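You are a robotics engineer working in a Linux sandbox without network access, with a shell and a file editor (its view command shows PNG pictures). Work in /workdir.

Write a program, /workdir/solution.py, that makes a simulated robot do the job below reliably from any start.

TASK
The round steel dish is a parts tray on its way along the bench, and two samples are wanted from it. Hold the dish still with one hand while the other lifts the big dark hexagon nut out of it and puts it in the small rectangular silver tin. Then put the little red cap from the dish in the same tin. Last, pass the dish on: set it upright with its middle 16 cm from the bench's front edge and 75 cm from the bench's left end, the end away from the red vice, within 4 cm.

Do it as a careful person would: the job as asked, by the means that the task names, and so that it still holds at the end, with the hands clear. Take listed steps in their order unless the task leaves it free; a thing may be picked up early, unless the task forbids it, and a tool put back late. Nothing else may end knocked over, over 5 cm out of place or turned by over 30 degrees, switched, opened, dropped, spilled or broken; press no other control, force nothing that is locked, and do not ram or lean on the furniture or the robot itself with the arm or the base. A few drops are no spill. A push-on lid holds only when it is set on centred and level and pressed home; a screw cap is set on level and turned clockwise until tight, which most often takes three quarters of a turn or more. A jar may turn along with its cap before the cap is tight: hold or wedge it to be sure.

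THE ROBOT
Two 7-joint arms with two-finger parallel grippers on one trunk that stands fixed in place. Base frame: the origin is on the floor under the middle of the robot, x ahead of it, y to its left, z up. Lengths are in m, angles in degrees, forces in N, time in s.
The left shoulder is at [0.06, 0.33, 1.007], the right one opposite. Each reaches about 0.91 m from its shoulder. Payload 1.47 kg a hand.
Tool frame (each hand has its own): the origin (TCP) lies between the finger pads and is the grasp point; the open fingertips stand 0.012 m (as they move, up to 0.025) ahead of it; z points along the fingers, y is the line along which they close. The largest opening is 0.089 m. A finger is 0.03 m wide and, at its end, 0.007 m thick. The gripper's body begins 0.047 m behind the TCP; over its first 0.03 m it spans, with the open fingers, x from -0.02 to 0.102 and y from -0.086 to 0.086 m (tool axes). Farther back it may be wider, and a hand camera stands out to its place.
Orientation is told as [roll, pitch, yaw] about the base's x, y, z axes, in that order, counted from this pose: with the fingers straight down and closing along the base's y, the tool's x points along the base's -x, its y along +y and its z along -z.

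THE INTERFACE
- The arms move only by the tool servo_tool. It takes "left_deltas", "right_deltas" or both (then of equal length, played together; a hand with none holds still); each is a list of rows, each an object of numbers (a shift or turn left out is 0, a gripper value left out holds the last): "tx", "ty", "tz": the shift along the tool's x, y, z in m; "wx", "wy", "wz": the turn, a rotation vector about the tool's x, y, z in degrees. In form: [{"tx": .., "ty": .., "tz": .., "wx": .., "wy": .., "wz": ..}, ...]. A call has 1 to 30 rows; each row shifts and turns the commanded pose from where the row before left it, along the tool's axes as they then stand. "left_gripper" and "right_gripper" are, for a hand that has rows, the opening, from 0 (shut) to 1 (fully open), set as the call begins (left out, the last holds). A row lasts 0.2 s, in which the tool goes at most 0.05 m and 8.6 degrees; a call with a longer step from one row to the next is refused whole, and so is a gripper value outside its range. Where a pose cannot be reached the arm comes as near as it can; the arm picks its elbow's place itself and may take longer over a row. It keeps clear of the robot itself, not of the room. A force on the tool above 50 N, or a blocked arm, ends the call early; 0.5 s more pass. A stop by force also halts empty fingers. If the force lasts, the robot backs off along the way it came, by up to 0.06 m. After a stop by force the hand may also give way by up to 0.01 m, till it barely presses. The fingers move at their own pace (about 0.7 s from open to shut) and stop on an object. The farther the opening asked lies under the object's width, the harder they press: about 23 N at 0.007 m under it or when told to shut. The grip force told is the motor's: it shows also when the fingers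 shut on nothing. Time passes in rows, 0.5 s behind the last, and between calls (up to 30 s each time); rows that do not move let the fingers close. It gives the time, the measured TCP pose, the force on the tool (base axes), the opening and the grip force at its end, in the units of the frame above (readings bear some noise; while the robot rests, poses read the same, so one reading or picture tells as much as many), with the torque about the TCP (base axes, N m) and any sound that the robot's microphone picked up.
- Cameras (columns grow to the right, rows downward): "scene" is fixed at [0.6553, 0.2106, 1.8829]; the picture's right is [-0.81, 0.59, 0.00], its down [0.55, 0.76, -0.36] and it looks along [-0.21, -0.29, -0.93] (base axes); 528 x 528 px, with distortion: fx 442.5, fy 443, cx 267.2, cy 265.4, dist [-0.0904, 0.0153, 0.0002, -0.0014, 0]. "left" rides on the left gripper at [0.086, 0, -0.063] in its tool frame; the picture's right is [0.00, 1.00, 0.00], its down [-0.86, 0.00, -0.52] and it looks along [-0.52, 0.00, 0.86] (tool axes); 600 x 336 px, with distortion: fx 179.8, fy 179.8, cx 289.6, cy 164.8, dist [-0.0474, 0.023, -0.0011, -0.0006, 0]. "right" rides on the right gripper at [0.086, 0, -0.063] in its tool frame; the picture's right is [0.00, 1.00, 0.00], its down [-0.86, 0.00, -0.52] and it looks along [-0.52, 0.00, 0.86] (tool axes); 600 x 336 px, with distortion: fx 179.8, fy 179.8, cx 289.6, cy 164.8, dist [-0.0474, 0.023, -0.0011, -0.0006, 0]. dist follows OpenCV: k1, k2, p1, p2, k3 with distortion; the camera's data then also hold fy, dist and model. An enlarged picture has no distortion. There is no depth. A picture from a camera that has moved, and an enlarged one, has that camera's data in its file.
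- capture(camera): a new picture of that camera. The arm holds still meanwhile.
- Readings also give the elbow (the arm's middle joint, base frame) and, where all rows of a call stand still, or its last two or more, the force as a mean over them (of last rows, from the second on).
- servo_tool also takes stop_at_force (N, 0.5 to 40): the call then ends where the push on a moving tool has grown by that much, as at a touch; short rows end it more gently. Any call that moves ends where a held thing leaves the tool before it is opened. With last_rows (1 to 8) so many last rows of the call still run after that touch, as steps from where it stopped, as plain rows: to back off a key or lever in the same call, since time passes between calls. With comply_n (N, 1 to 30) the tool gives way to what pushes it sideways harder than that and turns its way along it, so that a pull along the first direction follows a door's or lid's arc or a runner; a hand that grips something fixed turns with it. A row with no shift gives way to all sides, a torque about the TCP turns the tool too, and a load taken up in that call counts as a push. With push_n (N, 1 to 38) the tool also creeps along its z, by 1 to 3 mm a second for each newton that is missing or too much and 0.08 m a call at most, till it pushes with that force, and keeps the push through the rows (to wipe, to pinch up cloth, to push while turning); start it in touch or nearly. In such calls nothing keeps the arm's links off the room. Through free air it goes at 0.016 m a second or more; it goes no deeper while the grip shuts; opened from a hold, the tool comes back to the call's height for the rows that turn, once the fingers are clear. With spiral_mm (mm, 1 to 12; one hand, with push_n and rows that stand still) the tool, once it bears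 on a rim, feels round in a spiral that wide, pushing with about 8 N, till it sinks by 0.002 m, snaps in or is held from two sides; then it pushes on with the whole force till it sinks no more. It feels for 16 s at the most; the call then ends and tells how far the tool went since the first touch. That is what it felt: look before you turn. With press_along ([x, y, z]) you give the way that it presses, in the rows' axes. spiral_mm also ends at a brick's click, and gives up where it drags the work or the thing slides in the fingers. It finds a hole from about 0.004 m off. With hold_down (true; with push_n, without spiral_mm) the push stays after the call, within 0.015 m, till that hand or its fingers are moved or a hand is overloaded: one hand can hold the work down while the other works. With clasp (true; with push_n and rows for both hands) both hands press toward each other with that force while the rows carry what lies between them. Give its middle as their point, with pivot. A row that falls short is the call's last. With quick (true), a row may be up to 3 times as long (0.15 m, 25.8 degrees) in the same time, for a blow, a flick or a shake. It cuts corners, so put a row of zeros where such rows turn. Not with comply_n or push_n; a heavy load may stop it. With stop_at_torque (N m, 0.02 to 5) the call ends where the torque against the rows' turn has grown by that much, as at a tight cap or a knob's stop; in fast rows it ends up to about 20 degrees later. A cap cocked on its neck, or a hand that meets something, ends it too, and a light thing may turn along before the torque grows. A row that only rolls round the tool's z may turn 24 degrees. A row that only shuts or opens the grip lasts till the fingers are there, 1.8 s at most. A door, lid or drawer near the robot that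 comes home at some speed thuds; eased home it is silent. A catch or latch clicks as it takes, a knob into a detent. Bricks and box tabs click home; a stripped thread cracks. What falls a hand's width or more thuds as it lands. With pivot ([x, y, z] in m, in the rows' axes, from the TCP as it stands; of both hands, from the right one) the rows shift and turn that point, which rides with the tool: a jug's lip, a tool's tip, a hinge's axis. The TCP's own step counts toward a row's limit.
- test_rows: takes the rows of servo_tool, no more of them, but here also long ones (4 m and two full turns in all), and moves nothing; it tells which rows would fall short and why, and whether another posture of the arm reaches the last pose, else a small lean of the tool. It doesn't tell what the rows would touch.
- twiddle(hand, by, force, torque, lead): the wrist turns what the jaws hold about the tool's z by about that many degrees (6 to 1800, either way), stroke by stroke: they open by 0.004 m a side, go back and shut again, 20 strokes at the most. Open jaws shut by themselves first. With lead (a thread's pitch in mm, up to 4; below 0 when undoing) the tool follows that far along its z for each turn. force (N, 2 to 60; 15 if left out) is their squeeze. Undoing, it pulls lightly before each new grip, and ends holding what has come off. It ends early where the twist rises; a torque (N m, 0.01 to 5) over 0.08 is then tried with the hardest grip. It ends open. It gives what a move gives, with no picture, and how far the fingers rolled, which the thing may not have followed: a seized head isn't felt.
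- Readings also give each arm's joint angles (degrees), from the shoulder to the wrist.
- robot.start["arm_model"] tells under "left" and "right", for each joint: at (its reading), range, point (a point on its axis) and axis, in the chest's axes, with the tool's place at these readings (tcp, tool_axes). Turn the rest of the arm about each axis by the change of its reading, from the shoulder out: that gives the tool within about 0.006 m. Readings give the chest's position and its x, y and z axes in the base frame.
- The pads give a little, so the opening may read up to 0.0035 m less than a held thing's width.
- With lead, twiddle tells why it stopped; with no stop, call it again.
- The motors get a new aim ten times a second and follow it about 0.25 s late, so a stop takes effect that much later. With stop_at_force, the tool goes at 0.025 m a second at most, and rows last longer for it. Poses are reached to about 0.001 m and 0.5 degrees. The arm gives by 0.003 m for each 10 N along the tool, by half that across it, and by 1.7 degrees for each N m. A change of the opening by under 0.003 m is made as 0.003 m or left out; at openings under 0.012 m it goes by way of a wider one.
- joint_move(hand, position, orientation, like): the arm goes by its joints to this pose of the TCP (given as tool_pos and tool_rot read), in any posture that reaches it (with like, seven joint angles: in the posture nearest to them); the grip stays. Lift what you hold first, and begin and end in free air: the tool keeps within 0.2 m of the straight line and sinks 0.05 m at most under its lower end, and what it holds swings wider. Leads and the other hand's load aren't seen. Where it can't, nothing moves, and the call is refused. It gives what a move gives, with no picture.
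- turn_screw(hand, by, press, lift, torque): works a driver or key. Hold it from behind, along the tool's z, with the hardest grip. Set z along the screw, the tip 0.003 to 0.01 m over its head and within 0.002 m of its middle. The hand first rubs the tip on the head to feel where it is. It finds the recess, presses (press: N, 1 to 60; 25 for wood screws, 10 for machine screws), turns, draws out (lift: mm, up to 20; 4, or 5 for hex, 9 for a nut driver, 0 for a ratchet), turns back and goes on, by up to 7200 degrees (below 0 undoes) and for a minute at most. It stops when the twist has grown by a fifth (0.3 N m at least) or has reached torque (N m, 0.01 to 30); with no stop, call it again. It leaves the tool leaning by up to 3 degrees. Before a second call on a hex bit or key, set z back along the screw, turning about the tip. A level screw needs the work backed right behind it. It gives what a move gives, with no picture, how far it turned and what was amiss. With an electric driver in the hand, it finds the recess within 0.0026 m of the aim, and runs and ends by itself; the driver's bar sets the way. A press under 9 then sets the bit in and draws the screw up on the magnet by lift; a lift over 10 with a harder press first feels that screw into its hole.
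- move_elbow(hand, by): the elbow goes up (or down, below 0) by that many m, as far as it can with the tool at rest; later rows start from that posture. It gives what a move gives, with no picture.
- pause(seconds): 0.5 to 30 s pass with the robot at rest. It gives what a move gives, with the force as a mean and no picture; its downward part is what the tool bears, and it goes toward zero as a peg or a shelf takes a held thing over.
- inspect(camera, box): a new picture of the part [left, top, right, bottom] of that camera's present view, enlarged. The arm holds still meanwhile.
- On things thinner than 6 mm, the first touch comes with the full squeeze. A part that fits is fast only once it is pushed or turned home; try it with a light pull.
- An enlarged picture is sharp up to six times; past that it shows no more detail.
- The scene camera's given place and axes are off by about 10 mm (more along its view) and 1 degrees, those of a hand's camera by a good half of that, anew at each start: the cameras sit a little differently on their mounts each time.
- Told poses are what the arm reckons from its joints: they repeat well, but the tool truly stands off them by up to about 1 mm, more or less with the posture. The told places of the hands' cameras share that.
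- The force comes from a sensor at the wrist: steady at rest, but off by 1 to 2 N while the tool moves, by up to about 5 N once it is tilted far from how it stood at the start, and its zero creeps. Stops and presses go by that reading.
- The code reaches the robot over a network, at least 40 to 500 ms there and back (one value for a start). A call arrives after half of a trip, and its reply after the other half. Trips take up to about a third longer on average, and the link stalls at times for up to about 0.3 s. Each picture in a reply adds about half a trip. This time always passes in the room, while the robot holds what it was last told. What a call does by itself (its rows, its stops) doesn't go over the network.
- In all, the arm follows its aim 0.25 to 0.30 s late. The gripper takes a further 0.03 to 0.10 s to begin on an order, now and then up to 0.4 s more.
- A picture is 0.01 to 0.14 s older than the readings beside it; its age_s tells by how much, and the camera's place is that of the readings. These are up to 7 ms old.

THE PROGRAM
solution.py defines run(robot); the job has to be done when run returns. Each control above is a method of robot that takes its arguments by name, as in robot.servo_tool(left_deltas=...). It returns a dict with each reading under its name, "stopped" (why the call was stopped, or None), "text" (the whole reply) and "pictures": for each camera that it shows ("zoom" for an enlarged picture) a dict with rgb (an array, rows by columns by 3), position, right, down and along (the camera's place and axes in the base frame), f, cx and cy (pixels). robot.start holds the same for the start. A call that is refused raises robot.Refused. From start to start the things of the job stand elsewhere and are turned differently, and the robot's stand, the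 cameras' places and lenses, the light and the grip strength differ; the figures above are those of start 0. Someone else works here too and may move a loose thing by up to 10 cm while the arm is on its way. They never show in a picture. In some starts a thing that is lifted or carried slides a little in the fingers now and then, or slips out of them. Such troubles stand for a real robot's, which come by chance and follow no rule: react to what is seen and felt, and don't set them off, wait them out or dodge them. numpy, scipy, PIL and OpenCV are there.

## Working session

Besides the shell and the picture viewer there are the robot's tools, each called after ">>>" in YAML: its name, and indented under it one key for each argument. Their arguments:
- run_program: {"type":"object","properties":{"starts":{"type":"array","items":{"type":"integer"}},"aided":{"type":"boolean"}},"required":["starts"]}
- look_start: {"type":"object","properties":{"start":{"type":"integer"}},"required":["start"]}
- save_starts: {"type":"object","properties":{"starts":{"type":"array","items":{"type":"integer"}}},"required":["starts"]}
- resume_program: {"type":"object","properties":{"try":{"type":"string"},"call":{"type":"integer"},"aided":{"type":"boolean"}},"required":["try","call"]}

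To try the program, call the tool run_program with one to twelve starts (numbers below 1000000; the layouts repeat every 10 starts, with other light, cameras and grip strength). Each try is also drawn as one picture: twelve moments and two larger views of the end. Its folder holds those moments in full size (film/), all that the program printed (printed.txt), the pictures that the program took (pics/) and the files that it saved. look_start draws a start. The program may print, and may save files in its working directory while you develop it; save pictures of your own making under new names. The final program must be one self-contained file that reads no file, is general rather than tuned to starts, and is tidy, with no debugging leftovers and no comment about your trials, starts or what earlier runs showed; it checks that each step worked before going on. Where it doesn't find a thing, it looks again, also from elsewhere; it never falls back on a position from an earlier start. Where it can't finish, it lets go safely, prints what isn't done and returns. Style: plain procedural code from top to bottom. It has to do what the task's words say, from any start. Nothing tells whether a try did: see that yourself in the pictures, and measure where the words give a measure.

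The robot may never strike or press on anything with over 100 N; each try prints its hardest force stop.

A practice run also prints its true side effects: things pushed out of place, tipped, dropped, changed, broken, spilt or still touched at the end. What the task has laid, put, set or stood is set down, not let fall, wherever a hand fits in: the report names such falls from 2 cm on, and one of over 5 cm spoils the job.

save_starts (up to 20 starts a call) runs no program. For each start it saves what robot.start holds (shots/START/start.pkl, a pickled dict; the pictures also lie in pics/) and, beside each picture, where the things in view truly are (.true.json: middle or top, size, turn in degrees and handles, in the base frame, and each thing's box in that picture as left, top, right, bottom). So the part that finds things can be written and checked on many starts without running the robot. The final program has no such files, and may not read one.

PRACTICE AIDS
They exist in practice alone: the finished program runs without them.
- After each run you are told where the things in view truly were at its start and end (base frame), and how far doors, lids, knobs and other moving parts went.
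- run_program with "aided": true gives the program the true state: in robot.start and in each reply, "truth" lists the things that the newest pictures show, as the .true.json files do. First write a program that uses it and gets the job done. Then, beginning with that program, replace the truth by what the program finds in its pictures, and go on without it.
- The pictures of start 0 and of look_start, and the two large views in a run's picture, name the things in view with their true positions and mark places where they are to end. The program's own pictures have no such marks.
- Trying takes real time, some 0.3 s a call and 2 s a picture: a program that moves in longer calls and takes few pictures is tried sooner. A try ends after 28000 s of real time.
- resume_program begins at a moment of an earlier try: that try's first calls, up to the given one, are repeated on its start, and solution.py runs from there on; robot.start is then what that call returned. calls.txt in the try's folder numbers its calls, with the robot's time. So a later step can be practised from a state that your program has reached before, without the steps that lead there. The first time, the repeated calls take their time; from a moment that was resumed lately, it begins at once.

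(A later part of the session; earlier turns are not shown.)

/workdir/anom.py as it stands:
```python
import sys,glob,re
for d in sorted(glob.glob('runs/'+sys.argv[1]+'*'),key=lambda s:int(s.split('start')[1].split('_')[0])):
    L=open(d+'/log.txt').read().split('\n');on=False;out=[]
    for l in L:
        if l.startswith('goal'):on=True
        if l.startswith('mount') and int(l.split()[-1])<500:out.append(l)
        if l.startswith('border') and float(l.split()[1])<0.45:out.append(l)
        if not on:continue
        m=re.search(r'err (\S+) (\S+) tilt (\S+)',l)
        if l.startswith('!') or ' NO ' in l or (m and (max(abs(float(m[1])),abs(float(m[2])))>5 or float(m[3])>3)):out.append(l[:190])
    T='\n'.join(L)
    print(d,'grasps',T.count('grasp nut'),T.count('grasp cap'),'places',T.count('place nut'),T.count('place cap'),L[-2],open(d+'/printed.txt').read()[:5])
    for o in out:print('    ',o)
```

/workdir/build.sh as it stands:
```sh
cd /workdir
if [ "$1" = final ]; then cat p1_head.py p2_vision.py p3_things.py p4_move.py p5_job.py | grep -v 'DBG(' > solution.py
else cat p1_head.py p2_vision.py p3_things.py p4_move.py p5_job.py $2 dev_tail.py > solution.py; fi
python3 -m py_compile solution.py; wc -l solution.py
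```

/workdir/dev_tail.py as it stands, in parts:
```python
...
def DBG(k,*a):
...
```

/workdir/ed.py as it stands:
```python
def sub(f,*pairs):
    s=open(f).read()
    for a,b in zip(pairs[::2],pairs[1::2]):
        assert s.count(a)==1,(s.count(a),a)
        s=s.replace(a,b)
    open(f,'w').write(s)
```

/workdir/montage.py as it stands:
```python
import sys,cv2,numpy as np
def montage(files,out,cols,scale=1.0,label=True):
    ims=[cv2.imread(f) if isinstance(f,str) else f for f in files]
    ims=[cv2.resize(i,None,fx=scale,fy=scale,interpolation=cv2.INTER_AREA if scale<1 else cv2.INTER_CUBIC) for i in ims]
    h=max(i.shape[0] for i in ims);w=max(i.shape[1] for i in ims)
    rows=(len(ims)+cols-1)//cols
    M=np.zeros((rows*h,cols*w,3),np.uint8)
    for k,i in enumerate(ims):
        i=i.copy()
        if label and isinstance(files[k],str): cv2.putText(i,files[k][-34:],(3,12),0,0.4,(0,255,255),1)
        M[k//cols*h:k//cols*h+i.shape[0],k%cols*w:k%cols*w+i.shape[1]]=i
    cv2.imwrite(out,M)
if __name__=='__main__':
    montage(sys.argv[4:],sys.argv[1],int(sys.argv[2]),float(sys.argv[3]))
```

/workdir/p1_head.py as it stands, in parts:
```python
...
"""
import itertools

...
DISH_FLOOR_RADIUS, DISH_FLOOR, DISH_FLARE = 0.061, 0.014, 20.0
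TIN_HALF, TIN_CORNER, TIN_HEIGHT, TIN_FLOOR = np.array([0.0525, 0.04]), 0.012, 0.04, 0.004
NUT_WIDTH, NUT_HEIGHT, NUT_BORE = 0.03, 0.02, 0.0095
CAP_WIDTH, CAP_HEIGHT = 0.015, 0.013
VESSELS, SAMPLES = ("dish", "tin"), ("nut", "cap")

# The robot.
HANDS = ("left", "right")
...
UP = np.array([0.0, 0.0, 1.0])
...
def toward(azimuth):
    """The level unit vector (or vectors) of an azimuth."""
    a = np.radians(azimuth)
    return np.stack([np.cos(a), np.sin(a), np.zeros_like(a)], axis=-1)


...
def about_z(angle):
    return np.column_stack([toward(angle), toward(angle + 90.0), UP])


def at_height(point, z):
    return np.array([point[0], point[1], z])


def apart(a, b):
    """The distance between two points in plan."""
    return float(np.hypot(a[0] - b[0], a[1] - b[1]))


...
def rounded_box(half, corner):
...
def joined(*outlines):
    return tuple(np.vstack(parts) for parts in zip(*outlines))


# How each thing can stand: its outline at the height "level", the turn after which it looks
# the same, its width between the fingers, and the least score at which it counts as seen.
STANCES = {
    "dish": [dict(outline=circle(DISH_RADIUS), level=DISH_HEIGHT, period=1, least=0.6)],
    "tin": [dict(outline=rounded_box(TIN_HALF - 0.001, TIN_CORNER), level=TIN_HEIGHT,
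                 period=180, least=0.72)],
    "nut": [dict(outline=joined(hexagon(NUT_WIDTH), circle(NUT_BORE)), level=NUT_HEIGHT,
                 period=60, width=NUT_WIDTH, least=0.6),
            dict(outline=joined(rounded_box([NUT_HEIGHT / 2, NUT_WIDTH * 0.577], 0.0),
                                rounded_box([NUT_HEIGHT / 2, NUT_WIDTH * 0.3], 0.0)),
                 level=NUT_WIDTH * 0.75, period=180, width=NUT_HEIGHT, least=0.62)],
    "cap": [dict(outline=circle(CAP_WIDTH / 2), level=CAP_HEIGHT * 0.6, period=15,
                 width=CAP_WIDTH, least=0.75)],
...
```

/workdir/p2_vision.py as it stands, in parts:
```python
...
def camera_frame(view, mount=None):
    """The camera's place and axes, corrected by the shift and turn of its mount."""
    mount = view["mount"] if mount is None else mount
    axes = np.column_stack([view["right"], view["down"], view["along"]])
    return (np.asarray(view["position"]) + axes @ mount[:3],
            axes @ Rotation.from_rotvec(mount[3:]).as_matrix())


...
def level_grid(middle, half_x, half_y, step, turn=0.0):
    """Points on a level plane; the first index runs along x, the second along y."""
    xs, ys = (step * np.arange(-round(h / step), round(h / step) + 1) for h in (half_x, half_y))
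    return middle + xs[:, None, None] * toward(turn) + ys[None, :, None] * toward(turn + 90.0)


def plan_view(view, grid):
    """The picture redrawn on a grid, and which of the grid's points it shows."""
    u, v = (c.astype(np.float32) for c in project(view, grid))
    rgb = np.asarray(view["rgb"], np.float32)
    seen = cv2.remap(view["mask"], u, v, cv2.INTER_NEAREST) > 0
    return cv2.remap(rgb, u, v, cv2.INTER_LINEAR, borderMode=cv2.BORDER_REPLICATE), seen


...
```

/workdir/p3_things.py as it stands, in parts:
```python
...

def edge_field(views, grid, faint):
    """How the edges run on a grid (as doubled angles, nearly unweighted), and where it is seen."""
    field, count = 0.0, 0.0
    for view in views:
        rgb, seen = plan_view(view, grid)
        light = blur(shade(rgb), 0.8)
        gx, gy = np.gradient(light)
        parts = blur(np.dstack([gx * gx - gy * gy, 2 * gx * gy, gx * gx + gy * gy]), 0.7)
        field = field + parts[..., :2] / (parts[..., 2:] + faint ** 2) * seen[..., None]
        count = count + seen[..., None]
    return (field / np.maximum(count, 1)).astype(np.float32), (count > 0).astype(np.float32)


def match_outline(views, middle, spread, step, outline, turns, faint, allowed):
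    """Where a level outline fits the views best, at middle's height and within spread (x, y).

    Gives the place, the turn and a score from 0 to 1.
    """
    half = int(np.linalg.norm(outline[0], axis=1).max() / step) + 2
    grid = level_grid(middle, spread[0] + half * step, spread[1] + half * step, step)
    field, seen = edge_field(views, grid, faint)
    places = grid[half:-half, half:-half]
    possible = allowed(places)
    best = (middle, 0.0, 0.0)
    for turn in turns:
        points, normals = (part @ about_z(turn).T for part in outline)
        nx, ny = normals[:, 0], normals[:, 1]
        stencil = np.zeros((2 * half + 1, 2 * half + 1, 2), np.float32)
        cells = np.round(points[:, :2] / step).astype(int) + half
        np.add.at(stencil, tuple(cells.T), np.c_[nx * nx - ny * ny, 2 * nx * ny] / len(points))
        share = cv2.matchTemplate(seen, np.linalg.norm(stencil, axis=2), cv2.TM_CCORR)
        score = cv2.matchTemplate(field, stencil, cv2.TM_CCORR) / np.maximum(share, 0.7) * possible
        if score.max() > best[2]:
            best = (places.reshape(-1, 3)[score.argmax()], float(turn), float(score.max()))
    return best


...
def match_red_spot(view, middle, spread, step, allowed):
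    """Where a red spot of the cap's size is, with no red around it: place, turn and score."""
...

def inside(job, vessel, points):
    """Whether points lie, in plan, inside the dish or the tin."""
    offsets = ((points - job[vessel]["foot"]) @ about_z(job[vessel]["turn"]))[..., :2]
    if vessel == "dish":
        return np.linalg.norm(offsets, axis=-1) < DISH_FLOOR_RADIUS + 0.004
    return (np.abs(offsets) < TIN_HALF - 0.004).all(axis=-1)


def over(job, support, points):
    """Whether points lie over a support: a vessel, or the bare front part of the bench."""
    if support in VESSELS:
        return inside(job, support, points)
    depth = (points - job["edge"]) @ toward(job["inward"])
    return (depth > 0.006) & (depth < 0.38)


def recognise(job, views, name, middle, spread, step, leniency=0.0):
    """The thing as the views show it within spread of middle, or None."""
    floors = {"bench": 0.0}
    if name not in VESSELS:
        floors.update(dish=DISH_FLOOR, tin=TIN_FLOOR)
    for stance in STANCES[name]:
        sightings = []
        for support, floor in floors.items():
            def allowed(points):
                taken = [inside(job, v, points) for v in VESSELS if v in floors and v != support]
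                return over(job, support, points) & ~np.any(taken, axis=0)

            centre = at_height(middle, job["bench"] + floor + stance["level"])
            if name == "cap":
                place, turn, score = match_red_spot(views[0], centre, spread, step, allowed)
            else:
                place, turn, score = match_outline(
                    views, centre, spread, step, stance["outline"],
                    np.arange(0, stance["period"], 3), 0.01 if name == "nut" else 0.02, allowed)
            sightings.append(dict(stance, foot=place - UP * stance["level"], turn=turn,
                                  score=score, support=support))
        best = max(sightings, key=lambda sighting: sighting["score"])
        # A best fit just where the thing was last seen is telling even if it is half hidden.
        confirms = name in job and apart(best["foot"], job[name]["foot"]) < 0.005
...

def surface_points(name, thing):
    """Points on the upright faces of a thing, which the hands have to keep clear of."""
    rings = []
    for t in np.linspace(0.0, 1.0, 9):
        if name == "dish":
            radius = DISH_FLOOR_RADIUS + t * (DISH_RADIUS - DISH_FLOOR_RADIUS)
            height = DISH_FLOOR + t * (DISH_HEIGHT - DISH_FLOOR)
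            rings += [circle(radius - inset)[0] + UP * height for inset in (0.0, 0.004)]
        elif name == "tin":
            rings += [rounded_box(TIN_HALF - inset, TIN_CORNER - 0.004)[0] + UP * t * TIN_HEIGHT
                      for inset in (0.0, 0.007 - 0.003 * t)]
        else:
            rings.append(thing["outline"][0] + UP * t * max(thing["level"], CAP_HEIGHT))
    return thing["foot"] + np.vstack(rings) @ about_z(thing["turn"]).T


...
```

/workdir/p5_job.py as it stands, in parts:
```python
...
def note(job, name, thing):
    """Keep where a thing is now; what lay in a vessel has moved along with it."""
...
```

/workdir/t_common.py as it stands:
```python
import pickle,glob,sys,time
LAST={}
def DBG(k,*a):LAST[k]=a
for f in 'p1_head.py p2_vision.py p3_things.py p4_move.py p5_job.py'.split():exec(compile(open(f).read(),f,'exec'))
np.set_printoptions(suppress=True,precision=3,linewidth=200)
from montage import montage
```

View /workdir/my/a.png

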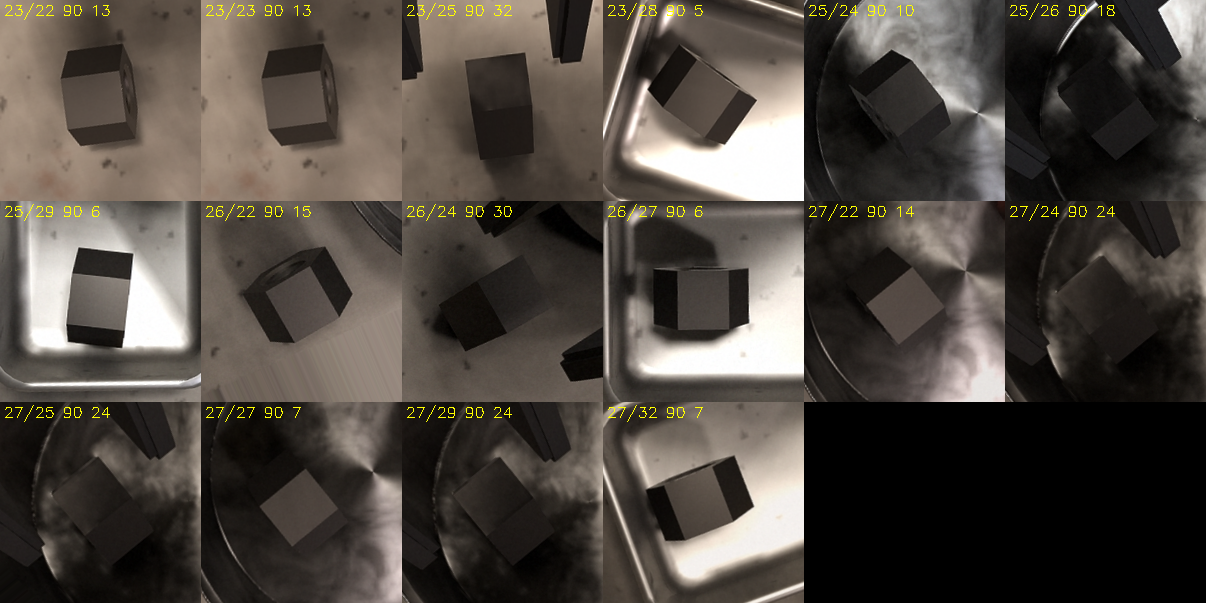

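```bash
cd /workdir && cat > e7.py <<'EOF'
from ed import sub
sub('p1_head.py','''# How each thing can stand''','''def nut_on_a_flat():
    """The upper edges of the nut when it stands on a flat; heights count from its top."""
    side = NUT_WIDTH / np.sqrt(3.0)
    points, normals = joined(*(rounded_box([NUT_HEIGHT / 2, y], 0.0) for y in (side / 2, side)))
    points[:, 2] = np.minimum(side / 2 - np.abs(points[:, 1]), 0.0) * np.sqrt(3.0)
    return points, normals


# How each thing can stand''','''            dict(outline=joined(rounded_box([NUT_HEIGHT / 2, NUT_WIDTH * 0.577], 0.0),
                                rounded_box([NUT_HEIGHT / 2, NUT_WIDTH * 0.3], 0.0)),
                 level=NUT_WIDTH * 0.75, period=180, width=NUT_HEIGHT, least=0.62)],
''','''            dict(outline=nut_on_a_flat(), level=NUT_WIDTH,
                 period=180, width=NUT_HEIGHT, least=0.65)],
''','width=NUT_WIDTH, least=0.6)','width=NUT_WIDTH, least=0.62)')
sub('p3_things.py','''    best = (middle, 0.0, 0.0)
''','''    ray = middle - camera_frame(views[0])[0]
    best = (middle, 0.0, 0.0)
''','''        nx, ny = normals[:, 0], normals[:, 1]
''','''        points = points - points[:, 2:] * ray / ray[2]
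        nx, ny = normals[:, 0], normals[:, 1]
''','"""Where a level outline fits','"""Where an outline fits')
EOF
python3 e7.py; cat > t10.py <<'EOF'
exec(open('t_common.py').read())
from multiprocessing import Pool
def one(f):
    P=pickle.load(open(f,'rb'));out=[]
    for i,v in enumerate(P):
        t=v['TR'].get('head nut')
        if i<14 or not t or v['cam']!='right' or t['centre'][2]>0.962 or 'start28' in f and i>20:continue
        c=np.array(t['centre']);k=int(20<t['tilt']<160);zoom=v['rgb'].shape[0]!=336
        if not plan_view(v,level_grid(c,.015,.015,.015))[1].all() or apart(c,v['position'])>.2:continue
        job=v['job'];fl=t['foot_top_z'][0]-.93;sup='dish' if fl>.01 else 'tin' if fl>.002 else 'bench'
        row=[]
        for faint in (0.005,0.01,0.02) if zoom else (0.01,0.02,0.04):
            st=STANCES['nut'][k];step=.0005 if zoom else .001
            p,_,s=match_outline([v],at_height(c,job['bench']+fl+st['level']),(.006,.006),step,st['outline'],np.arange(0,st['period'],3),faint,lambda p:1.)
            fs=[match_outline([v],at_height(c,job['bench']+fl+q['level']),(.04,.04) if zoom else (.13,.13),step,q['outline'],np.arange(0,q['period'],6),faint,lambda p:over(job,'bench',p)&(np.linalg.norm((p-c)[...,:2],axis=-1)>.02))[2] for q in STANCES['nut']]
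            row+=[s,*fs]
        out.append((zoom,k,sup,row+[apart(p,c)*1000]))
    return out
R=sum(Pool(3).map(one,sorted(glob.glob('runs/010*/pics.pkl'))),[])
for key in sorted({r[:3] for r in R}):
    A=np.array([r[3] for r in R if r[:3]==key])
    print('zoom' if key[0] else 'wide',key[1:],len(A),' | '.join('true %.2f/%.2f false %.2f %.2f win %d'%(A[:,j].min(),np.median(A[:,j]),A[:,j+1].max(),A[:,j+2].max(),(A[:,j]>A[:,j+1:j+3].max(1)).sum()) for j in (0,3,6)),'err %.1f'%A[:,9].max())
EOF
OMP_NUM_THREADS=1 python3 t10.py
```

```text
multiprocessing.pool.RemoteTraceback: 
"""
Traceback (most recent call last):
  File "/workdir/t10.py", line 15, in one
    fs=[match_outline([v],at_height(c,job['bench']+fl+q['level']),(.04,.04) if zoom else (.13,.13),step,q['outline'],np.arange(0,q['period'],6),faint,lambda p:over(job,'bench',p)&(np.linalg.norm((p-c)[...,:2],axis=-1)>.02))[2] for q in STANCES['nut']]
        ~~~~~~~~~~~~~^^^^^^^^^^^^^^^^^^^^^^^^^^^^^^^^^^^^^^^^^^^^^^^^^^^^^^^^^^^^^^^^^^^^^^^^^^^^^^^^^^^^^^^^^^^^^^^^^^^^^^^^^^^^^^^^^^^^^^^^^^^^^^^^^^^^^^^^^^^^^^^^^^^^^^^^^^^^^^^^^^^^^^^^^^^^^^^^^^^^^^^^^^^^^^^^^^^^^^^^^^
  File "p3_things.py", line 34, in match_outline
    np.add.at(stencil, tuple(cells.T), np.c_[nx * nx - ny * ny, 2 * nx * ny] / len(points))
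    ~~~~~~~~~^^^^^^^^^^^^^^^^^^^^^^^^^^^^^^^^^^^^^^^^^^^^^^^^^^^^^^^^^^^^^^^^^^^^^^^^^^^^^^
IndexError: index 53 is out of bounds for axis 1 with size 53
"""

The above exception was the direct cause of the following exception:

Traceback (most recent call last):
  File "/workdir/t10.py", line 19, in <module>
    R=sum(Pool(3).map(one,sorted(glob.glob('runs/010*/pics.pkl'))),[])
          ~~~~~~~~~~~^^^^^^^^^^^^^^^^^^^^^^^^^^^^^^^^^^^^^^^^^^^^^
IndexError: index 53 is out of bounds for axis 1 with size 53
```

```bash
cd /workdir && python3 - <<'EOF'
from ed import sub
sub('p3_things.py','''    ray = middle - camera_frame(views[0])[0]
''','','''    half = int(np.linalg.norm(outline[0], axis=1).max() / step) + 2
''','''    ray = middle - camera_frame(views[0])[0]
    slant = np.clip(ray / ray[2], -1.0, 1.0)
    size = np.linalg.norm(outline[0][:, :2], axis=1) + 1.5 * np.abs(outline[0][:, 2])
    half = int(size.max() / step) + 2
''','points[:, 2:] * ray / ray[2]','points[:, 2:] * slant')
EOF
OMP_NUM_THREADS=1 python3 t10.py
```

```text
wide (0, 'bench') 4 true 0.52/0.65 false 0.63 0.49 win 4 | true 0.51/0.63 false 0.53 0.44 win 4 | true 0.48/0.59 false 0.38 0.40 win 4 err 1.0
wide (0, 'dish') 35 true 0.49/0.75 false 0.69 0.58 win 31 | true 0.48/0.73 false 0.64 0.56 win 33 | true 0.45/0.69 false 0.53 0.52 win 34 err 3.6
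wide (0, 'tin') 11 true 0.57/0.77 false 0.59 0.59 win 11 | true 0.53/0.75 false 0.54 0.58 win 11 | true 0.48/0.69 false 0.47 0.55 win 11 err 2.2
wide (1, 'bench') 16 true 0.38/0.76 false 0.60 0.55 win 15 | true 0.37/0.75 false 0.57 0.55 win 15 | true 0.34/0.71 false 0.52 0.53 win 15 err 5.4
wide (1, 'dish') 1 true 0.61/0.61 false 0.49 0.46 win 1 | true 0.60/0.60 false 0.46 0.44 win 1 | true 0.58/0.58 false 0.40 0.40 win 1 err 1.0
wide (1, 'tin') 5 true 0.43/0.71 false 0.55 0.56 win 3 | true 0.42/0.70 false 0.51 0.55 win 3 | true 0.39/0.64 false 0.43 0.56 win 3 err 2.2
zoom (0, 'bench') 4 true 0.64/0.86 false 0.38 0.47 win 4 | true 0.63/0.85 false 0.32 0.44 win 4 | true 0.61/0.81 false 0.28 0.39 win 4 err 1.6
zoom (0, 'dish') 19 true 0.69/0.81 false 0.52 0.50 win 19 | true 0.68/0.80 false 0.50 0.49 win 19 | true 0.66/0.78 false 0.47 0.45 win 19 err 3.2
zoom (0, 'tin') 3 true 0.84/0.87 false 0.51 0.53 win 3 | true 0.84/0.86 false 0.48 0.50 win 3 | true 0.82/0.82 false 0.44 0.45 win 3 err 1.6
zoom (1, 'bench') 7 true 0.69/0.86 false 0.44 0.51 win 7 | true 0.67/0.85 false 0.43 0.48 win 7 | true 0.63/0.84 false 0.43 0.48 win 7 err 6.2
zoom (1, 'dish') 1 true 0.69/0.69 false 0.34 0.39 win 1 | true 0.69/0.69 false 0.31 0.38 win 1 | true 0.68/0.68 false 0.28 0.34 win 1 err 1.1
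zoom (1, 'tin') 3 true 0.74/0.77 false 0.41 0.58 win 3 | true 0.74/0.77 false 0.40 0.57 win 3 | true 0.71/0.74 false 0.35 0.56 win 3 err 2.1
```

```bash
cd /workdir && cat > t11.py <<'EOF'
exec(open('t_common.py').read())
for f in sorted(glob.glob('runs/010*/pics.pkl')+glob.glob('runs/009*/pics.pkl')):
    P=pickle.load(open(f,'rb'))
    for i,v in enumerate(P):
        t=v['TR'].get('head nut')
        if i<19 or not t or v['cam']!='right' or t['centre'][2]>0.962 or 'start28' in f and i>20:continue
        c=np.array(t['centre']);k=int(20<t['tilt']<160);zoom=v['rgb'].shape[0]!=336
        if not zoom or not plan_view(v,c[None,None])[1].all():continue
        job=v['job'];fl=t['foot_top_z'][0]-.93
        if not k and fl<0.01:continue
        st=STANCES['nut'][k];o=''
        for faint in (.01,.02):
            p,a,s=match_outline([v],at_height(c,job['bench']+fl+st['level']),(.03,.03),.0005,st['outline'],np.arange(0,st['period'],3),faint,lambda p:1.)
            o+=' %.2f %s %d'%(s,((p-c)[:2]*1000).round(1),a)
        print(f[5:16],i,k,'%.3f'%fl,o,t['yaw'],t['size'])
EOF
python3 t11.py
```

```text
009_start10 20 0 0.014  0.66 [-1.5 -0.5] 57 0.64 [-2.  -0.5] 0 -89.0 [0.035, 0.03, 0.02]
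009_start11 20 0 0.014  0.82 [ 0.5 -0.5] 0 0.80 [ 0.5 -0.5] 0 -92.0 [0.035, 0.03, 0.02]
009_start12 20 0 0.014  0.84 [ 0. -2.] 57 0.83 [ 0. -2.] 57 -93.0 [0.035, 0.03, 0.02]
009_start13 20 0 0.014  0.81 [ 0.  -1.5] 57 0.79 [ 0.  -1.5] 57 -92.0 [0.035, 0.03, 0.02]
009_start14 20 0 0.014  0.75 [-0.5 -1. ] 0 0.73 [-0.5 -1. ] 0 -90.0 [0.035, 0.03, 0.02]
009_start15 20 0 0.014  0.78 [ 0.  -0.5] 0 0.76 [ 0.  -0.5] 0 -91.0 [0.035, 0.03, 0.02]
009_start16 20 0 0.014  0.74 [ 1.5 -3. ] 0 0.71 [ 1.5 -3. ] 0 -92.0 [0.035, 0.03, 0.02]
009_start17 20 0 0.014  0.74 [-1. -2.] 0 0.71 [-1. -2.] 0 -90.0 [0.035, 0.03, 0.02]
009_start18 20 0 0.014  0.79 [ 0.  -2.5] 0 0.78 [ 0.  -2.5] 0 -92.0 [0.035, 0.03, 0.02]
009_start18 22 0 0.014  0.81 [ 0.  -2.5] 57 0.78 [ 0.  -2.5] 57 -92.0 [0.035, 0.03, 0.02]
009_start19 20 0 0.014  0.65 [-0.5 -0.5] 0 0.64 [-0.5 -1. ] 0 -90.0 [0.035, 0.03, 0.02]
009_start20 20 0 0.014  0.66 [0.5 0.5] 57 0.64 [0.5 0.5] 57 -89.0 [0.035, 0.03, 0.02]
009_start21 20 0 0.014  0.88 [ 0.  -0.5] 0 0.87 [ 0.  -0.5] 0 -90.0 [0.035, 0.03, 0.02]
010_start22 20 0 0.014  0.80 [ 0.5 -1.5] 0 0.78 [ 0.5 -1.5] 0 -92.0 [0.035, 0.03, 0.02]
010_start23 20 0 0.014  0.69 [ 0. -2.] 3 0.67 [ 0. -2.] 0 -91.0 [0.035, 0.03, 0.02]
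010_start23 22 1 -0.007  0.86 [ 0.  -2.5] 99 0.84 [ 0.  -2.5] 99 8.0 [0.035, 0.03, 0.02]
010_start23 23 1 -0.007  0.86 [ 0.  -2.5] 99 0.84 [ 0.  -2.5] 99 8.0 [0.035, 0.03, 0.02]
010_start23 25 1 -0.007  0.76 [-6.5 -1.5] 96 0.73 [-6.5 -1.5] 96 8.0 [0.035, 0.03, 0.02]
010_start23 28 1 -0.003  0.77 [-0.5 -0.5] 147 0.75 [-0.5 -0.5] 144 54.0 [0.035, 0.03, 0.02]
010_start24 20 0 0.014  0.75 [ 0.  -0.5] 57 0.73 [ 0.  -0.5] 57 -90.0 [0.035, 0.03, 0.02]
010_start24 22 0 0.014  0.78 [ 0.  -0.5] 57 0.76 [-0.5 -0.5] 57 -93.0 [0.035, 0.03, 0.02]
010_start24 24 0 0.014  0.86 [0. 0.] 57 0.84 [0. 0.] 57 -93.0 [0.035, 0.03, 0.02]
010_start25 20 0 0.014  0.74 [ 1. -1.] 57 0.72 [ 1. -1.] 57 -94.0 [0.035, 0.03, 0.02]
010_start25 22 0 0.014  0.81 [ 0.5 -0.5] 57 0.79 [ 0.5 -0.5] 57 -94.0 [0.035, 0.03, 0.02]
010_start25 24 1 0.014  0.69 [ 1.  -0.5] 129 0.68 [ 1.  -0.5] 129 -141.0 [0.035, 0.03, 0.02]
010_start25 26 1 0.014  0.54 [ 0.5 -1. ] 129 0.52 [ 0.5 -1. ] 129 -141.0 [0.035, 0.03, 0.02]
010_start25 29 1 0.004  0.86 [-0.5 -0.5] 84 0.85 [-0.5 -0.5] 84 174.0 [0.035, 0.03, 0.02]
010_start26 20 0 0.015  0.81 [ 0.5 -1. ] 0 0.80 [ 0.5 -1. ] 0 -90.0 [0.035, 0.03, 0.02]
010_start26 22 1 -0.007  0.86 [1.  0.5] 30 0.84 [1.  0.5] 30 -60.0 [0.035, 0.03, 0.02]
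010_start26 24 1 -0.007  0.67 [-3.   4.5] 30 0.63 [-3.   4.5] 30 -60.0 [0.035, 0.03, 0.02]
010_start26 27 1 -0.003  0.85 [-0.5  0. ] 0 0.84 [-0.5  0. ] 0 -89.0 [0.035, 0.03, 0.02]
010_start27 20 0 0.014  0.73 [ 0.  -1.5] 3 0.72 [ 0.  -1.5] 3 -88.0 [0.035, 0.03, 0.02]
010_start27 22 1 0.007  0.77 [1.5 0.5] 129 0.74 [1.5 0.5] 129 39.0 [0.035, 0.03, 0.02]
010_start27 24 1 0.007  0.55 [-2. -3.] 126 0.51 [-2. -3.] 126 39.0 [0.035, 0.03, 0.02]
010_start27 25 1 0.007  0.61 [-2. -3.] 129 0.58 [-2. -3.] 129 39.0 [0.035, 0.03, 0.02]
010_start27 27 1 0.007  0.74 [ 2.  -0.5] 129 0.71 [ 2.  -0.5] 129 39.0 [0.035, 0.03, 0.02]
010_start27 29 1 0.007  0.66 [-1.5 -3. ] 129 0.63 [-1.5 -3. ] 129 39.0 [0.035, 0.03, 0.02]
010_start27 32 1 -0.003  0.86 [ 0.  -1.5] 21 0.85 [ 0.  -1.5] 21 -69.0 [0.035, 0.03, 0.02]
010_start28 20 0 0.014  0.72 [ 1.5 -2.5] 57 0.70 [ 2.  -2.5] 57 -93.0 [0.035, 0.03, 0.02]
010_start29 20 0 0.014  0.68 [ 0.5 -1. ] 0 0.66 [ 0.5 -1. ] 0 -88.0 [0.035, 0.03, 0.02]
```

```bash
cd /workdir && cat > e8.py <<'EOF'
from ed import sub
sub('p3_things.py','outline, turns, faint, allowed)','outline, turns, allowed)','edge_field(views, grid, faint)\n','edge_field(views, grid, faint=min(20 * step, 0.02))\n')
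s=open('p3_things.py').read()
a=s.index('def inside(');b=s.index('def surface_points(')
s=s[:a]+'''def inside(job, vessel, points):
    """Whether points lie, in plan, inside the dish or the tin."""
    offsets = ((points - job[vessel]["foot"]) @ about_z(job[vessel]["turn"]))[..., :2]
    if vessel == "dish":
        return np.linalg.norm(offsets, axis=-1) < DISH_FLOOR_RADIUS + 0.004
    return (np.abs(offsets) < TIN_HALF - 0.004).all(axis=-1)


def can_stand(job, name, support, points):
    """Whether a thing at these points would stand in that vessel, or on the bench's front part."""
    if support in VESSELS:
        return inside(job, support, points)
    depth = (points - job["edge"]) @ toward(job["inward"])
    in_vessel = np.any([inside(job, v, points) for v in VESSELS if name in SAMPLES], axis=0)
    return (depth > 0.006) & (depth < 0.38) & ~in_vessel


def recognise(job, views, name, middle, spread, step, leniency=0.0):
    """The thing as the views show it within spread of middle, or None."""
    sightings = []
    for stance, support in itertools.product(STANCES[name], FLOORS if name in SAMPLES else ["bench"]):
        allowed = functools.partial(can_stand, job, name, support)
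        centre = at_height(middle, job["bench"] + FLOORS[support] + stance["level"])
        if name == "cap":
            place, turn, score = match_red_spot(views[0], centre, spread, step, allowed)
        else:
            place, turn, score = match_outline(views, centre, spread, step, stance["outline"],
                                               np.arange(0, stance["period"], 3), allowed)
        sightings.append(dict(stance, foot=place - UP * stance["level"], turn=turn,
                              support=support, margin=score - stance["least"]))
    best = max(sightings, key=lambda sighting: sighting["margin"])
    # A best fit just where the thing was last seen is telling even if it is half hidden.
    if name in job and apart(best["foot"], job[name]["foot"]) < 0.007:
        leniency = max(leniency, 0.2)
    DBG('see', name, dict(best, score=best['margin'] + best['least']), leniency)
    return best if best["margin"] > -leniency else None


'''+s[b:]
open('p3_things.py','w').write(s)
sub('p1_head.py','import itertools','import functools\nimport itertools','''("nut", "cap")
''','''("nut", "cap")
FLOORS = {"bench": 0.0, "dish": DISH_FLOOR, "tin": TIN_FLOOR}
''')
sub('p3_things.py','''    for turn in turns:
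''','''    for turn in turns if possible.any() else ():
''')
EOF
python3 e8.py
cat > x_move.py <<'EOF'


# practice harness: false beliefs
_H=dict(done=set())
def _rng(job):
    if 'rng' not in _H:
        _H['rng']=np.random.default_rng(int(np.asarray(job['robot'].start['pictures']['scene']['rgb'],float).mean()*10))
    return _H['rng']
def _fake(job,key,name,p=0.6):
    r=_rng(job)
    if key in _H['done']:return
    _H['done'].add(key)
    if r.random()>p:return
    while True:
        d=toward(r.uniform(0,360))*r.choice([0.03,0.06,0.1,0.1])
        q=job[name]['foot']+d
        if 0.06<q[0]-job['edge'][0]<0.22:break
    DBG('! HARNESS belief',key,name,d.round(3))
    note(job,name,dict(job[name],foot=q,turn=job[name]['turn']+r.uniform(-20,20)*(name=='tin')))
_hold=hold_dish_still
def hold_dish_still(job):
    _fake(job,'hold','dish');return _hold(job)
_ctt=carry_to_tin
def carry_to_tin(job,name):
    _fake(job,'carry'+name,'tin',0.8);return _ctt(job,name)
_ts=take_sample
def take_sample(job,name):
    if name=='cap':_fake(job,'takecap','dish')
    return _ts(job,name)
_wg=wall_grasps
def wall_grasps(job,destination):
    if destination is job['goal']:_fake(job,'pass','dish')
    return _wg(job,destination)
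EOF
bash build.sh dev x_move.py
```

```text
1156 solution.py
```

>>> run_program:
  starts: [30,31,32,33,34,35,36,37]
  aided: true

```text
start 30: the program ran to its end; ended at 162 s after 85 calls; force stops 0; side effects: none; picture: runs/011_start30/film.png
truly, at the start (base frame, m): steel parts dish middle [0.68, 0.0, 0.951], turned -90.0 degrees; head nut middle [0.688, -0.012, 0.954], turned -90.0 degrees; small rocker cover middle [0.582, -0.343, 0.95], turned 116.0 degrees; dust cap middle [0.655, 0.02, 0.951], turned -90.0 degrees; workbench front edge top [0.645, 0.05, 0.93], turned -90.0 degrees
truly, at the end (base frame, m): steel parts dish middle [0.68, -0.001, 0.951], turned -90.0 degrees; head nut middle [0.688, -0.014, 0.954], turned -90.0 degrees; small rocker cover middle [0.582, -0.343, 0.95], turned 116.0 degrees; dust cap middle [0.655, 0.019, 0.951], turned -90.0 degrees; workbench front edge top [0.645, 0.05, 0.93], turned -90.0 degrees; spanner drawer middle [0.671, -0.285, 0.8], slid to 0.0 (shut 0.0, open 0.34); wire brush middle [0.821, 0.34, 0.948], turned -87.0 degrees
truly, parts that move: spanner drawer slides from 0 (shut) to 340 (open) mm: 0 at the start, 0 to 0 on the way, 0 at the end; gauge plunger slides from 0 (shut) to 10 (open) mm: 2 at the start, 2 to 2 on the way, 2 at the end
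Not done: the nut into the tin, the cap into the tin, the dish to its new place (the nut doesn't go down into the tin).

start 31: the program ran to its end; ended at 188 s after 97 calls; force stops 0; side effects: none; picture: runs/011_start31/film.png
truly, at the start (base frame, m): steel parts dish middle [0.68, -0.1, 0.951], turned -90.0 degrees; head nut middle [0.688, -0.112, 0.954], turned -90.0 degrees; small rocker cover middle [0.609, -0.501, 0.95], turned 114.0 degrees; dust cap middle [0.655, -0.08, 0.951], turned -90.0 degrees; workbench front edge top [0.645, -0.05, 0.93], turned -90.0 degrees
truly, at the end (base frame, m): steel parts dish middle [0.682, -0.096, 0.951], turned -88.0 degrees; head nut middle [0.68, -0.11, 0.959], turned -177.0 degrees; small rocker cover middle [0.609, -0.501, 0.95], turned 114.0 degrees; dust cap middle [0.656, -0.077, 0.951], turned -88.0 degrees; workbench front edge top [0.645, -0.05, 0.93], turned -90.0 degrees; spanner drawer middle [0.671, -0.385, 0.8], slid to 0.0 (shut 0.0, open 0.34)
truly, parts that move: spanner drawer slides from 0 (shut) to 340 (open) mm: 0 at the start, 0 to 0 on the way, 0 at the end; gauge plunger slides from 0 (shut) to 10 (open) mm: 2 at the start, 2 to 2 on the way, 2 at the end; lamp switch turns from -12 (shut) to 12 (open) degrees: 12 at the start, 12 to 12 on the way, 12 at the end
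Not done: the nut into the tin, the cap into the tin, the dish to its new place (the nut doesn't go down into the tin).

start 32: the program ran to its end; ended at 221 s after 136 calls; force stops 0; side effects: none; picture: runs/011_start32/film.png
truly, at the start (base frame, m): steel parts dish middle [0.58, -0.1, 0.951], turned -90.0 degrees; head nut middle [0.588, -0.112, 0.954], turned -90.0 degrees; small rocker cover middle [0.51, -0.399, 0.95], turned -94.0 degrees; dust cap middle [0.555, -0.08, 0.951], turned -90.0 degrees; workbench front edge top [0.545, -0.05, 0.93], turned -90.0 degrees
truly, at the end (base frame, m): steel parts dish middle [0.582, 0.14, 0.951], turned -87.0 degrees; head nut middle [0.533, -0.402, 0.944], turned -179.0 degrees; small rocker cover middle [0.51, -0.399, 0.95], turned -94.0 degrees; dust cap middle [0.493, -0.395, 0.941], turned -71.0 degrees; workbench front edge top [0.545, -0.05, 0.93], turned -90.0 degrees; wire brush middle [0.721, 0.24, 0.948], turned -87.0 degrees; rubber mallet middle [0.745, -0.1, 0.959], turned -86.0 degrees; inlet valve middle [0.775, -0.53, 1.024], turned -90.0 degrees
truly, parts that move: spanner drawer slides from 0 (shut) to 340 (open) mm: 0 at the start, 0 to 0 on the way, 0 at the end; gauge plunger slides from 0 (shut) to 10 (open) mm: 2 at the start, 2 to 2 on the way, 2 at the end; lamp switch turns from -12 (shut) to 12 (open) degrees: 12 at the start, 12 to 12 on the way, 12 at the end
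Done: the nut and the cap are in the tin, and the dish is passed on.

start 33: the program ran to its end; ended at 237 s after 119 calls; force stops 0; side effects: none; picture: runs/011_start33/film.png
truly, at the start (base frame, m): steel parts dish middle [0.63, -0.05, 0.951], turned -90.0 degrees; head nut middle [0.638, -0.062, 0.954], turned -90.0 degrees; small rocker cover middle [0.677, -0.388, 0.95], turned -17.0 degrees; dust cap middle [0.605, -0.03, 0.951], turned -90.0 degrees; workbench front edge top [0.595, 0.0, 0.93], turned -90.0 degrees
truly, at the end (base frame, m): steel parts dish middle [0.632, 0.188, 0.951], turned -91.0 degrees; head nut middle [0.684, -0.369, 0.944], turned -106.0 degrees; small rocker cover middle [0.677, -0.388, 0.95], turned -17.0 degrees; dust cap middle [0.669, -0.406, 0.941], turned -87.0 degrees; workbench front edge top [0.595, 0.0, 0.93], turned -90.0 degrees; spanner drawer middle [0.621, -0.335, 0.8], slid to 0.0 (shut 0.0, open 0.34); wire brush middle [0.771, 0.29, 0.948], turned -87.0 degrees; rubber mallet middle [0.795, -0.05, 0.959], turned -86.0 degrees
truly, parts that move: spanner drawer slides from 0 (shut) to 340 (open) mm: 0 at the start, 0 to 0 on the way, 0 at the end; gauge plunger slides from 0 (shut) to 10 (open) mm: 2 at the start, 2 to 2 on the way, 2 at the end; socket drawer slides from 0 (shut) to 340 (open) mm: 0 at the start, 0 to 0 on the way, 0 at the end
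Done: the nut and the cap are in the tin, and the dish is passed on.

start 34: the program ran to its end; ended at 202 s after 112 calls; force stops 0; side effects: none; picture: runs/011_start34/film.png
truly, at the start (base frame, m): steel parts dish middle [0.68, -0.05, 0.951], turned -90.0 degrees; head nut middle [0.688, -0.062, 0.954], turned -90.0 degrees; small rocker cover middle [0.73, -0.514, 0.95], turned 25.0 degrees; dust cap middle [0.655, -0.03, 0.951], turned -90.0 degrees; workbench front edge top [0.645, 0.0, 0.93], turned -90.0 degrees
truly, at the end (base frame, m): steel parts dish middle [0.682, 0.188, 0.951], turned -91.0 degrees; head nut middle [0.74, -0.534, 0.944], turned -175.0 degrees; small rocker cover middle [0.73, -0.514, 0.95], turned 25.0 degrees; dust cap middle [0.725, -0.5, 0.941], turned 161.0 degrees; workbench front edge top [0.645, 0.0, 0.93], turned -90.0 degrees; spanner drawer middle [0.671, -0.335, 0.8], slid to 0.0 (shut 0.0, open 0.34); wire brush middle [0.821, 0.29, 0.948], turned -87.0 degrees
truly, parts that move: spanner drawer slides from 0 (shut) to 340 (open) mm: 0 at the start, 0 to 0 on the way, 0 at the end; gauge plunger slides from 0 (shut) to 10 (open) mm: 2 at the start, 2 to 2 on the way, 2 at the end
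Done: the nut and the cap are in the tin, and the dish is passed on.

start 35: the program ran to its end; ended at 238 s after 142 calls; force stops 0; side effects: none; picture: runs/011_start35/film.png
truly, at the start (base frame, m): steel parts dish middle [0.63, -0.05, 0.951], turned -90.0 degrees; head nut middle [0.638, -0.062, 0.954], turned -90.0 degrees; small rocker cover middle [0.548, -0.381, 0.95], turned 91.0 degrees; dust cap middle [0.605, -0.03, 0.951], turned -90.0 degrees; workbench front edge top [0.595, 0.0, 0.93], turned -90.0 degrees
truly, at the end (base frame, m): steel parts dish middle [0.632, 0.188, 0.951], turned -92.0 degrees; head nut middle [0.527, -0.382, 0.944], turned 174.0 degrees; small rocker cover middle [0.548, -0.381, 0.95], turned 91.0 degrees; dust cap middle [0.568, -0.381, 0.941], turned -72.0 degrees; workbench front edge top [0.595, 0.0, 0.93], turned -90.0 degrees; spanner drawer middle [0.622, -0.335, 0.8], slid to 0.0 (shut 0.0, open 0.34); wire brush middle [0.771, 0.29, 0.948], turned -87.0 degrees; rubber mallet middle [0.795, -0.05, 0.959], turned -86.0 degrees
truly, parts that move: spanner drawer slides from 0 (shut) to 340 (open) mm: 0 at the start, 0 to 0 on the way, 0 at the end; gauge plunger slides from 0 (shut) to 10 (open) mm: 2 at the start, 2 to 2 on the way, 2 at the end
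Done: the nut and the cap are in the tin, and the dish is passed on.

start 36: the program ran to its end; ended at 267 s after 148 calls; force stops 0; side effects: none; picture: runs/011_start36/film.png
truly, at the start (base frame, m): steel parts dish middle [0.58, 0.0, 0.951], turned -90.0 degrees; head nut middle [0.588, -0.012, 0.954], turned -90.0 degrees; small rocker cover middle [0.642, -0.324, 0.95], turned 0.0 degrees; dust cap middle [0.555, 0.02, 0.951], turned -90.0 degrees; workbench front edge top [0.545, 0.05, 0.93], turned -90.0 degrees
truly, at the end (base frame, m): steel parts dish middle [0.58, 0.239, 0.951], turned -93.0 degrees; head nut middle [0.643, -0.305, 0.944], turned -79.0 degrees; small rocker cover middle [0.642, -0.324, 0.95], turned 0.0 degrees; dust cap middle [0.642, -0.346, 0.941], turned -52.0 degrees; workbench front edge top [0.545, 0.05, 0.93], turned -90.0 degrees; wire brush middle [0.721, 0.34, 0.948], turned -87.0 degrees; inlet valve middle [0.775, -0.43, 1.024], turned -90.0 degrees; rubber mallet middle [0.745, 0.0, 0.959], turned -86.0 degrees; exhaust valve middle [0.775, -0.52, 1.024], turned -90.0 degrees
truly, parts that move: spanner drawer slides from 0 (shut) to 340 (open) mm: 0 at the start, 0 to 0 on the way, 0 at the end; gauge plunger slides from 0 (shut) to 10 (open) mm: 2 at the start, 2 to 2 on the way, 2 at the end
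Done: the nut and the cap are in the tin, and the dish is passed on.

start 37: the program ran to its end; ended at 243 s after 139 calls; force stops 0; side effects: none; picture: runs/011_start37/film.png
truly, at the start (base frame, m): steel parts dish middle [0.68, -0.05, 0.951], turned -90.0 degrees; head nut middle [0.688, -0.062, 0.954], turned -90.0 degrees; small rocker cover middle [0.619, -0.413, 0.95], turned -160.0 degrees; dust cap middle [0.655, -0.03, 0.951], turned -90.0 degrees; workbench front edge top [0.645, 0.0, 0.93], turned -90.0 degrees
truly, at the end (base frame, m): steel parts dish middle [0.681, 0.19, 0.951], turned -89.0 degrees; head nut middle [0.628, -0.432, 0.944], turned 172.0 degrees; small rocker cover middle [0.619, -0.413, 0.95], turned -160.0 degrees; dust cap middle [0.616, -0.396, 0.941], turned -45.0 degrees; workbench front edge top [0.645, 0.0, 0.93], turned -90.0 degrees; spanner drawer middle [0.671, -0.335, 0.8], slid to 0.0 (shut 0.0, open 0.34); wire brush middle [0.821, 0.29, 0.948], turned -87.0 degrees
truly, parts that move: spanner drawer slides from 0 (shut) to 340 (open) mm: 0 at the start, 0 to 0 on the way, 0 at the end; gauge plunger slides from 0 (shut) to 10 (open) mm: 2 at the start, 2 to 2 on the way, 2 at the end; socket drawer slides from 0 (shut) to 340 (open) mm: 0 at the start, 0 to 0 on the way, 0 at the end
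Done: the nut and the cap are in the tin, and the dish is passed on.
```

```bash
cd /workdir && for s in 30 31; do sed -n '/carrynut/,$p' runs/011_start$s/log.txt | grep -v '^  glide' | cut -c1-110; done; python3 anom.py '011_start3[2-7]' | cut -c1-110
```

```text
! HARNESS belief carrynut tin [0.03  0.095 0.   ]
place nut 38 20 0 cost 0.48
  see tin #21 0.616 -0.310 0.930 42.0 180 bench 0.40 NO err 34 33 tilt 0
  see tin #22 0.596 -0.182 0.930 93.0 180 bench 0.36 NO err 14 161 tilt 0
place nut 38 20 0 cost 0.48
  see tin #23 0.615 -0.309 0.930 36.0 180 bench 0.41 NO err 33 34 tilt 0
  see tin #24 0.584 -0.342 0.930 24.0 180 bench 0.66 NO err 2 1 tilt 0
place nut 38 20 0 cost 0.48
  see tin #25 0.618 -0.312 0.930 45.0 180 bench 0.41 NO err 36 31 tilt 0
  see tin #26 0.652 -0.124 0.930 69.0 180 bench 0.36 NO err 70 219 tilt 0
place nut 38 20 0 cost 0.48
  see tin #27 0.615 -0.312 0.930 42.0 180 bench 0.41 NO err 33 31 tilt 0
  see tin #28 0.584 -0.343 0.930 24.0 180 bench 0.69 NO err 2 0 tilt 0
place nut 38 20 0 cost 0.48
  see tin #29 0.614 -0.312 0.930 42.0 180 bench 0.38 NO err 32 31 tilt 0
  see tin #30 0.598 -0.185 0.930 90.0 180 bench 0.36 NO err 16 158 tilt 0
place nut 38 20 0 cost 0.48
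  see tin #31 0.614 -0.310 0.930 36.0 180 bench 0.40 NO err 32 33 tilt 0
  see tin #32 0.585 -0.343 0.930 24.0 180 bench 0.65 NO err 3 0 tilt 0
! glide right 0.685 -0.017 0.975 30 20 0 e 3.9 w 0.0299 F 0.0 -0.3 0.4 stopped in row 9 (right hand): the forc
cpu 28.847848522 pics 33
! HARNESS belief carrynut tin [0.1   0.007 0.   ]
place nut 16 25 0 cost 0.40
  see tin #26 0.669 -0.478 0.929 21.0 180 bench 0.38 NO err 60 23 tilt 0
  see tin #27 0.678 -0.446 0.929 72.0 180 bench 0.24 NO err 69 55 tilt 0
place nut 16 25 0 cost 0.40
  see tin #28 0.669 -0.478 0.929 18.0 180 bench 0.36 NO err 60 23 tilt 0
  see tin #29 0.612 -0.503 0.929 27.0 180 bench 0.51 NO err 3 -2 tilt 0
place nut 16 25 0 cost 0.40
  see tin #30 0.739 -0.527 0.929 96.0 180 bench 0.35 NO err 130 -26 tilt 0
  see tin #31 0.686 -0.375 0.929 3.0 180 bench 0.26 NO err 77 126 tilt 0
place nut 16 25 0 cost 0.40
  see tin #32 0.670 -0.477 0.929 21.0 180 bench 0.37 NO err 61 24 tilt 0
  see tin #33 0.611 -0.503 0.929 27.0 180 bench 0.51 NO err 2 -2 tilt 0
place nut 16 25 0 cost 0.40
  see tin #34 0.670 -0.477 0.929 21.0 180 bench 0.34 NO err 61 24 tilt 0
  see tin #35 0.680 -0.370 0.929 12.0 180 bench 0.25 NO err 71 131 tilt 0
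place nut 16 25 0 cost 0.40
  see tin #36 0.670 -0.478 0.929 18.0 180 bench 0.36 NO err 61 23 tilt 0
  see tin #37 0.612 -0.503 0.929 27.0 180 bench 0.52 NO err 3 -2 tilt 0
! glide right 0.689 -0.115 0.975 90 25 0 e 16.1 w 0.0301 F -0.3 -0.4 0.7 stopped in row 7 (right hand): the fo
cpu 31.256487503000002 pics 38
runs/011_start32 grasps 1 4 places 2 2 cpu 29.658874098 pics 43 Done:
     ! HARNESS belief hold dish [-0.03  -0.095  0.   ]
     ! HARNESS belief carrynut tin [ 0.01 -0.1   0.  ]
     ! glide right 0.528 -0.402 0.964 1 15 0 e 3.6 w 0.0299 F 0.4 -0.5 -0.1 stopped in row 11 (right hand): th
     ! HARNESS belief takecap dish [-0.092 -0.038  0.   ]
       see cap #30 0.559 -0.071 0.929 0.0 15 bench 0.99 ok err 3 8 tilt 0
       see cap #31 0.551 -0.086 0.929 0.0 15 bench 0.96 ok err -5 -7 tilt 0
       see cap #32 0.550 -0.086 0.929 0.0 15 bench 0.95 ok err -6 -7 tilt 0
     ! glide right 0.557 -0.079 0.956 45 0 0 e 12.2 w 0.0296 F 0.2 -0.4 0.6 stopped in row 7 (right hand): the
     ! HARNESS belief carrycap tin [-0.002  0.03   0.   ]
     ! HARNESS belief pass dish [ 0.014 -0.099  0.   ]
runs/011_start33 grasps 1 3 places 4 1 cpu 30.805038537999998 pics 39 Done:
     ! HARNESS belief carrynut tin [-0.036  0.093  0.   ]
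       see tin #21 0.558 -0.279 0.929 87.0 180 bench 0.46 NO err -119 109 tilt 0
       see tin #22 0.557 -0.185 0.929 90.0 180 bench 0.39 NO err -120 203 tilt 0
       see tin #23 0.558 -0.279 0.929 87.0 180 bench 0.46 NO err -119 109 tilt 0
     ! HARNESS belief takecap dish [ 0.03  -0.004  0.   ]
       see cap #29 0.598 -0.023 0.929 0.0 15 bench 0.97 ok err -6 7 tilt 0
     ! HARNESS belief pass dish [-0.003  0.1    0.   ]
runs/011_start34 grasps 1 1 places 1 2 cpu 22.721052270999998 pics 38 Done:
     ! HARNESS belief hold dish [-0.086 -0.05   0.   ]
     ! HARNESS belief carrycap tin [ 0.004 -0.03   0.   ]
     ! HARNESS belief pass dish [-0.027  0.014  0.   ]
runs/011_start35 grasps 1 4 places 3 2 cpu 32.145223812 pics 44 Done:
     ! HARNESS belief hold dish [-0.026  0.015  0.   ]
     ! HARNESS belief carrynut tin [0.022 0.021 0.   ]
     ! HARNESS belief takecap dish [-0.078  0.062  0.   ]
     ! glide right 0.601 -0.037 0.958 45 5 0 e 13.2 w 0.0296 F -0.5 0.1 0.9 stopped in row 7 (right hand): the
     ! HARNESS belief carrycap tin [0.036 0.093 0.   ]
     ! HARNESS belief pass dish [-0.023  0.097  0.   ]
runs/011_start36 grasps 1 5 places 2 3 cpu 32.267478114 pics 47 Done:
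     border 0.42 (array([ 0.41402071, -0.00237353,  0.932     ]), 1.0)
     ! HARNESS belief hold dish [ 0.025 -0.016  0.   ]
     ! HARNESS belief carrynut tin [-0.08 -0.06  0.  ]
     ! glide right 0.642 -0.307 0.963 101 15 0 e 6.9 w 0.0301 F -0.2 0.1 0.5 stopped in row 11 (right hand): t
     ! HARNESS belief takecap dish [-0.042 -0.091  0.   ]
       see cap #31 0.547 0.013 0.929 0.0 15 bench 0.94 ok err -7 -5 tilt 0
       see cap #32 0.552 0.011 0.929 0.0 15 bench 0.96 ok err -2 -7 tilt 0
       see cap #33 0.551 0.011 0.929 0.0 15 bench 0.97 ok err -3 -7 tilt 0
     ! glide right 0.551 0.010 0.957 60 5 0 e 12.8 w 0.0284 F -0.5 0.4 1.5 stopped in row 7 (right hand): the 
     ! HARNESS belief carrycap tin [-0.023  0.097  0.   ]
       see tin #36 0.733 -0.122 0.929 3.0 180 bench 0.47 NO err 91 202 tilt 0
       see tin #37 0.515 -0.284 0.929 90.0 180 bench 0.38 NO err -127 40 tilt 0
       see tin #38 0.732 -0.122 0.929 3.0 180 bench 0.46 NO err 90 202 tilt 0
     ! HARNESS belief pass dish [0.018 0.057 0.   ]
runs/011_start37 grasps 1 4 places 3 1 cpu 30.761256739 pics 45 Done:
     ! HARNESS belief hold dish [ 0.018 -0.024  0.   ]
     ! HARNESS belief carrynut tin [0.022 0.021 0.   ]
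       see tin #26 0.621 -0.411 0.930 108.0 180 bench 0.54 NO err 2 2 tilt 0
       see tin #27 0.618 -0.409 0.930 111.0 180 bench 0.56 NO err -1 4 tilt 0
       see tin #28 0.621 -0.411 0.930 108.0 180 bench 0.53 NO err 2 2 tilt 0
     ! HARNESS belief takecap dish [-0.092  0.039  0.   ]
     ! glide right 0.647 -0.045 0.959 60 10 0 e 12.1 w 0.0296 F -0.4 -0.2 0.8 stopped in row 7 (right hand): t
     ! HARNESS belief pass dish [-0.036 -0.093  0.   ]
```

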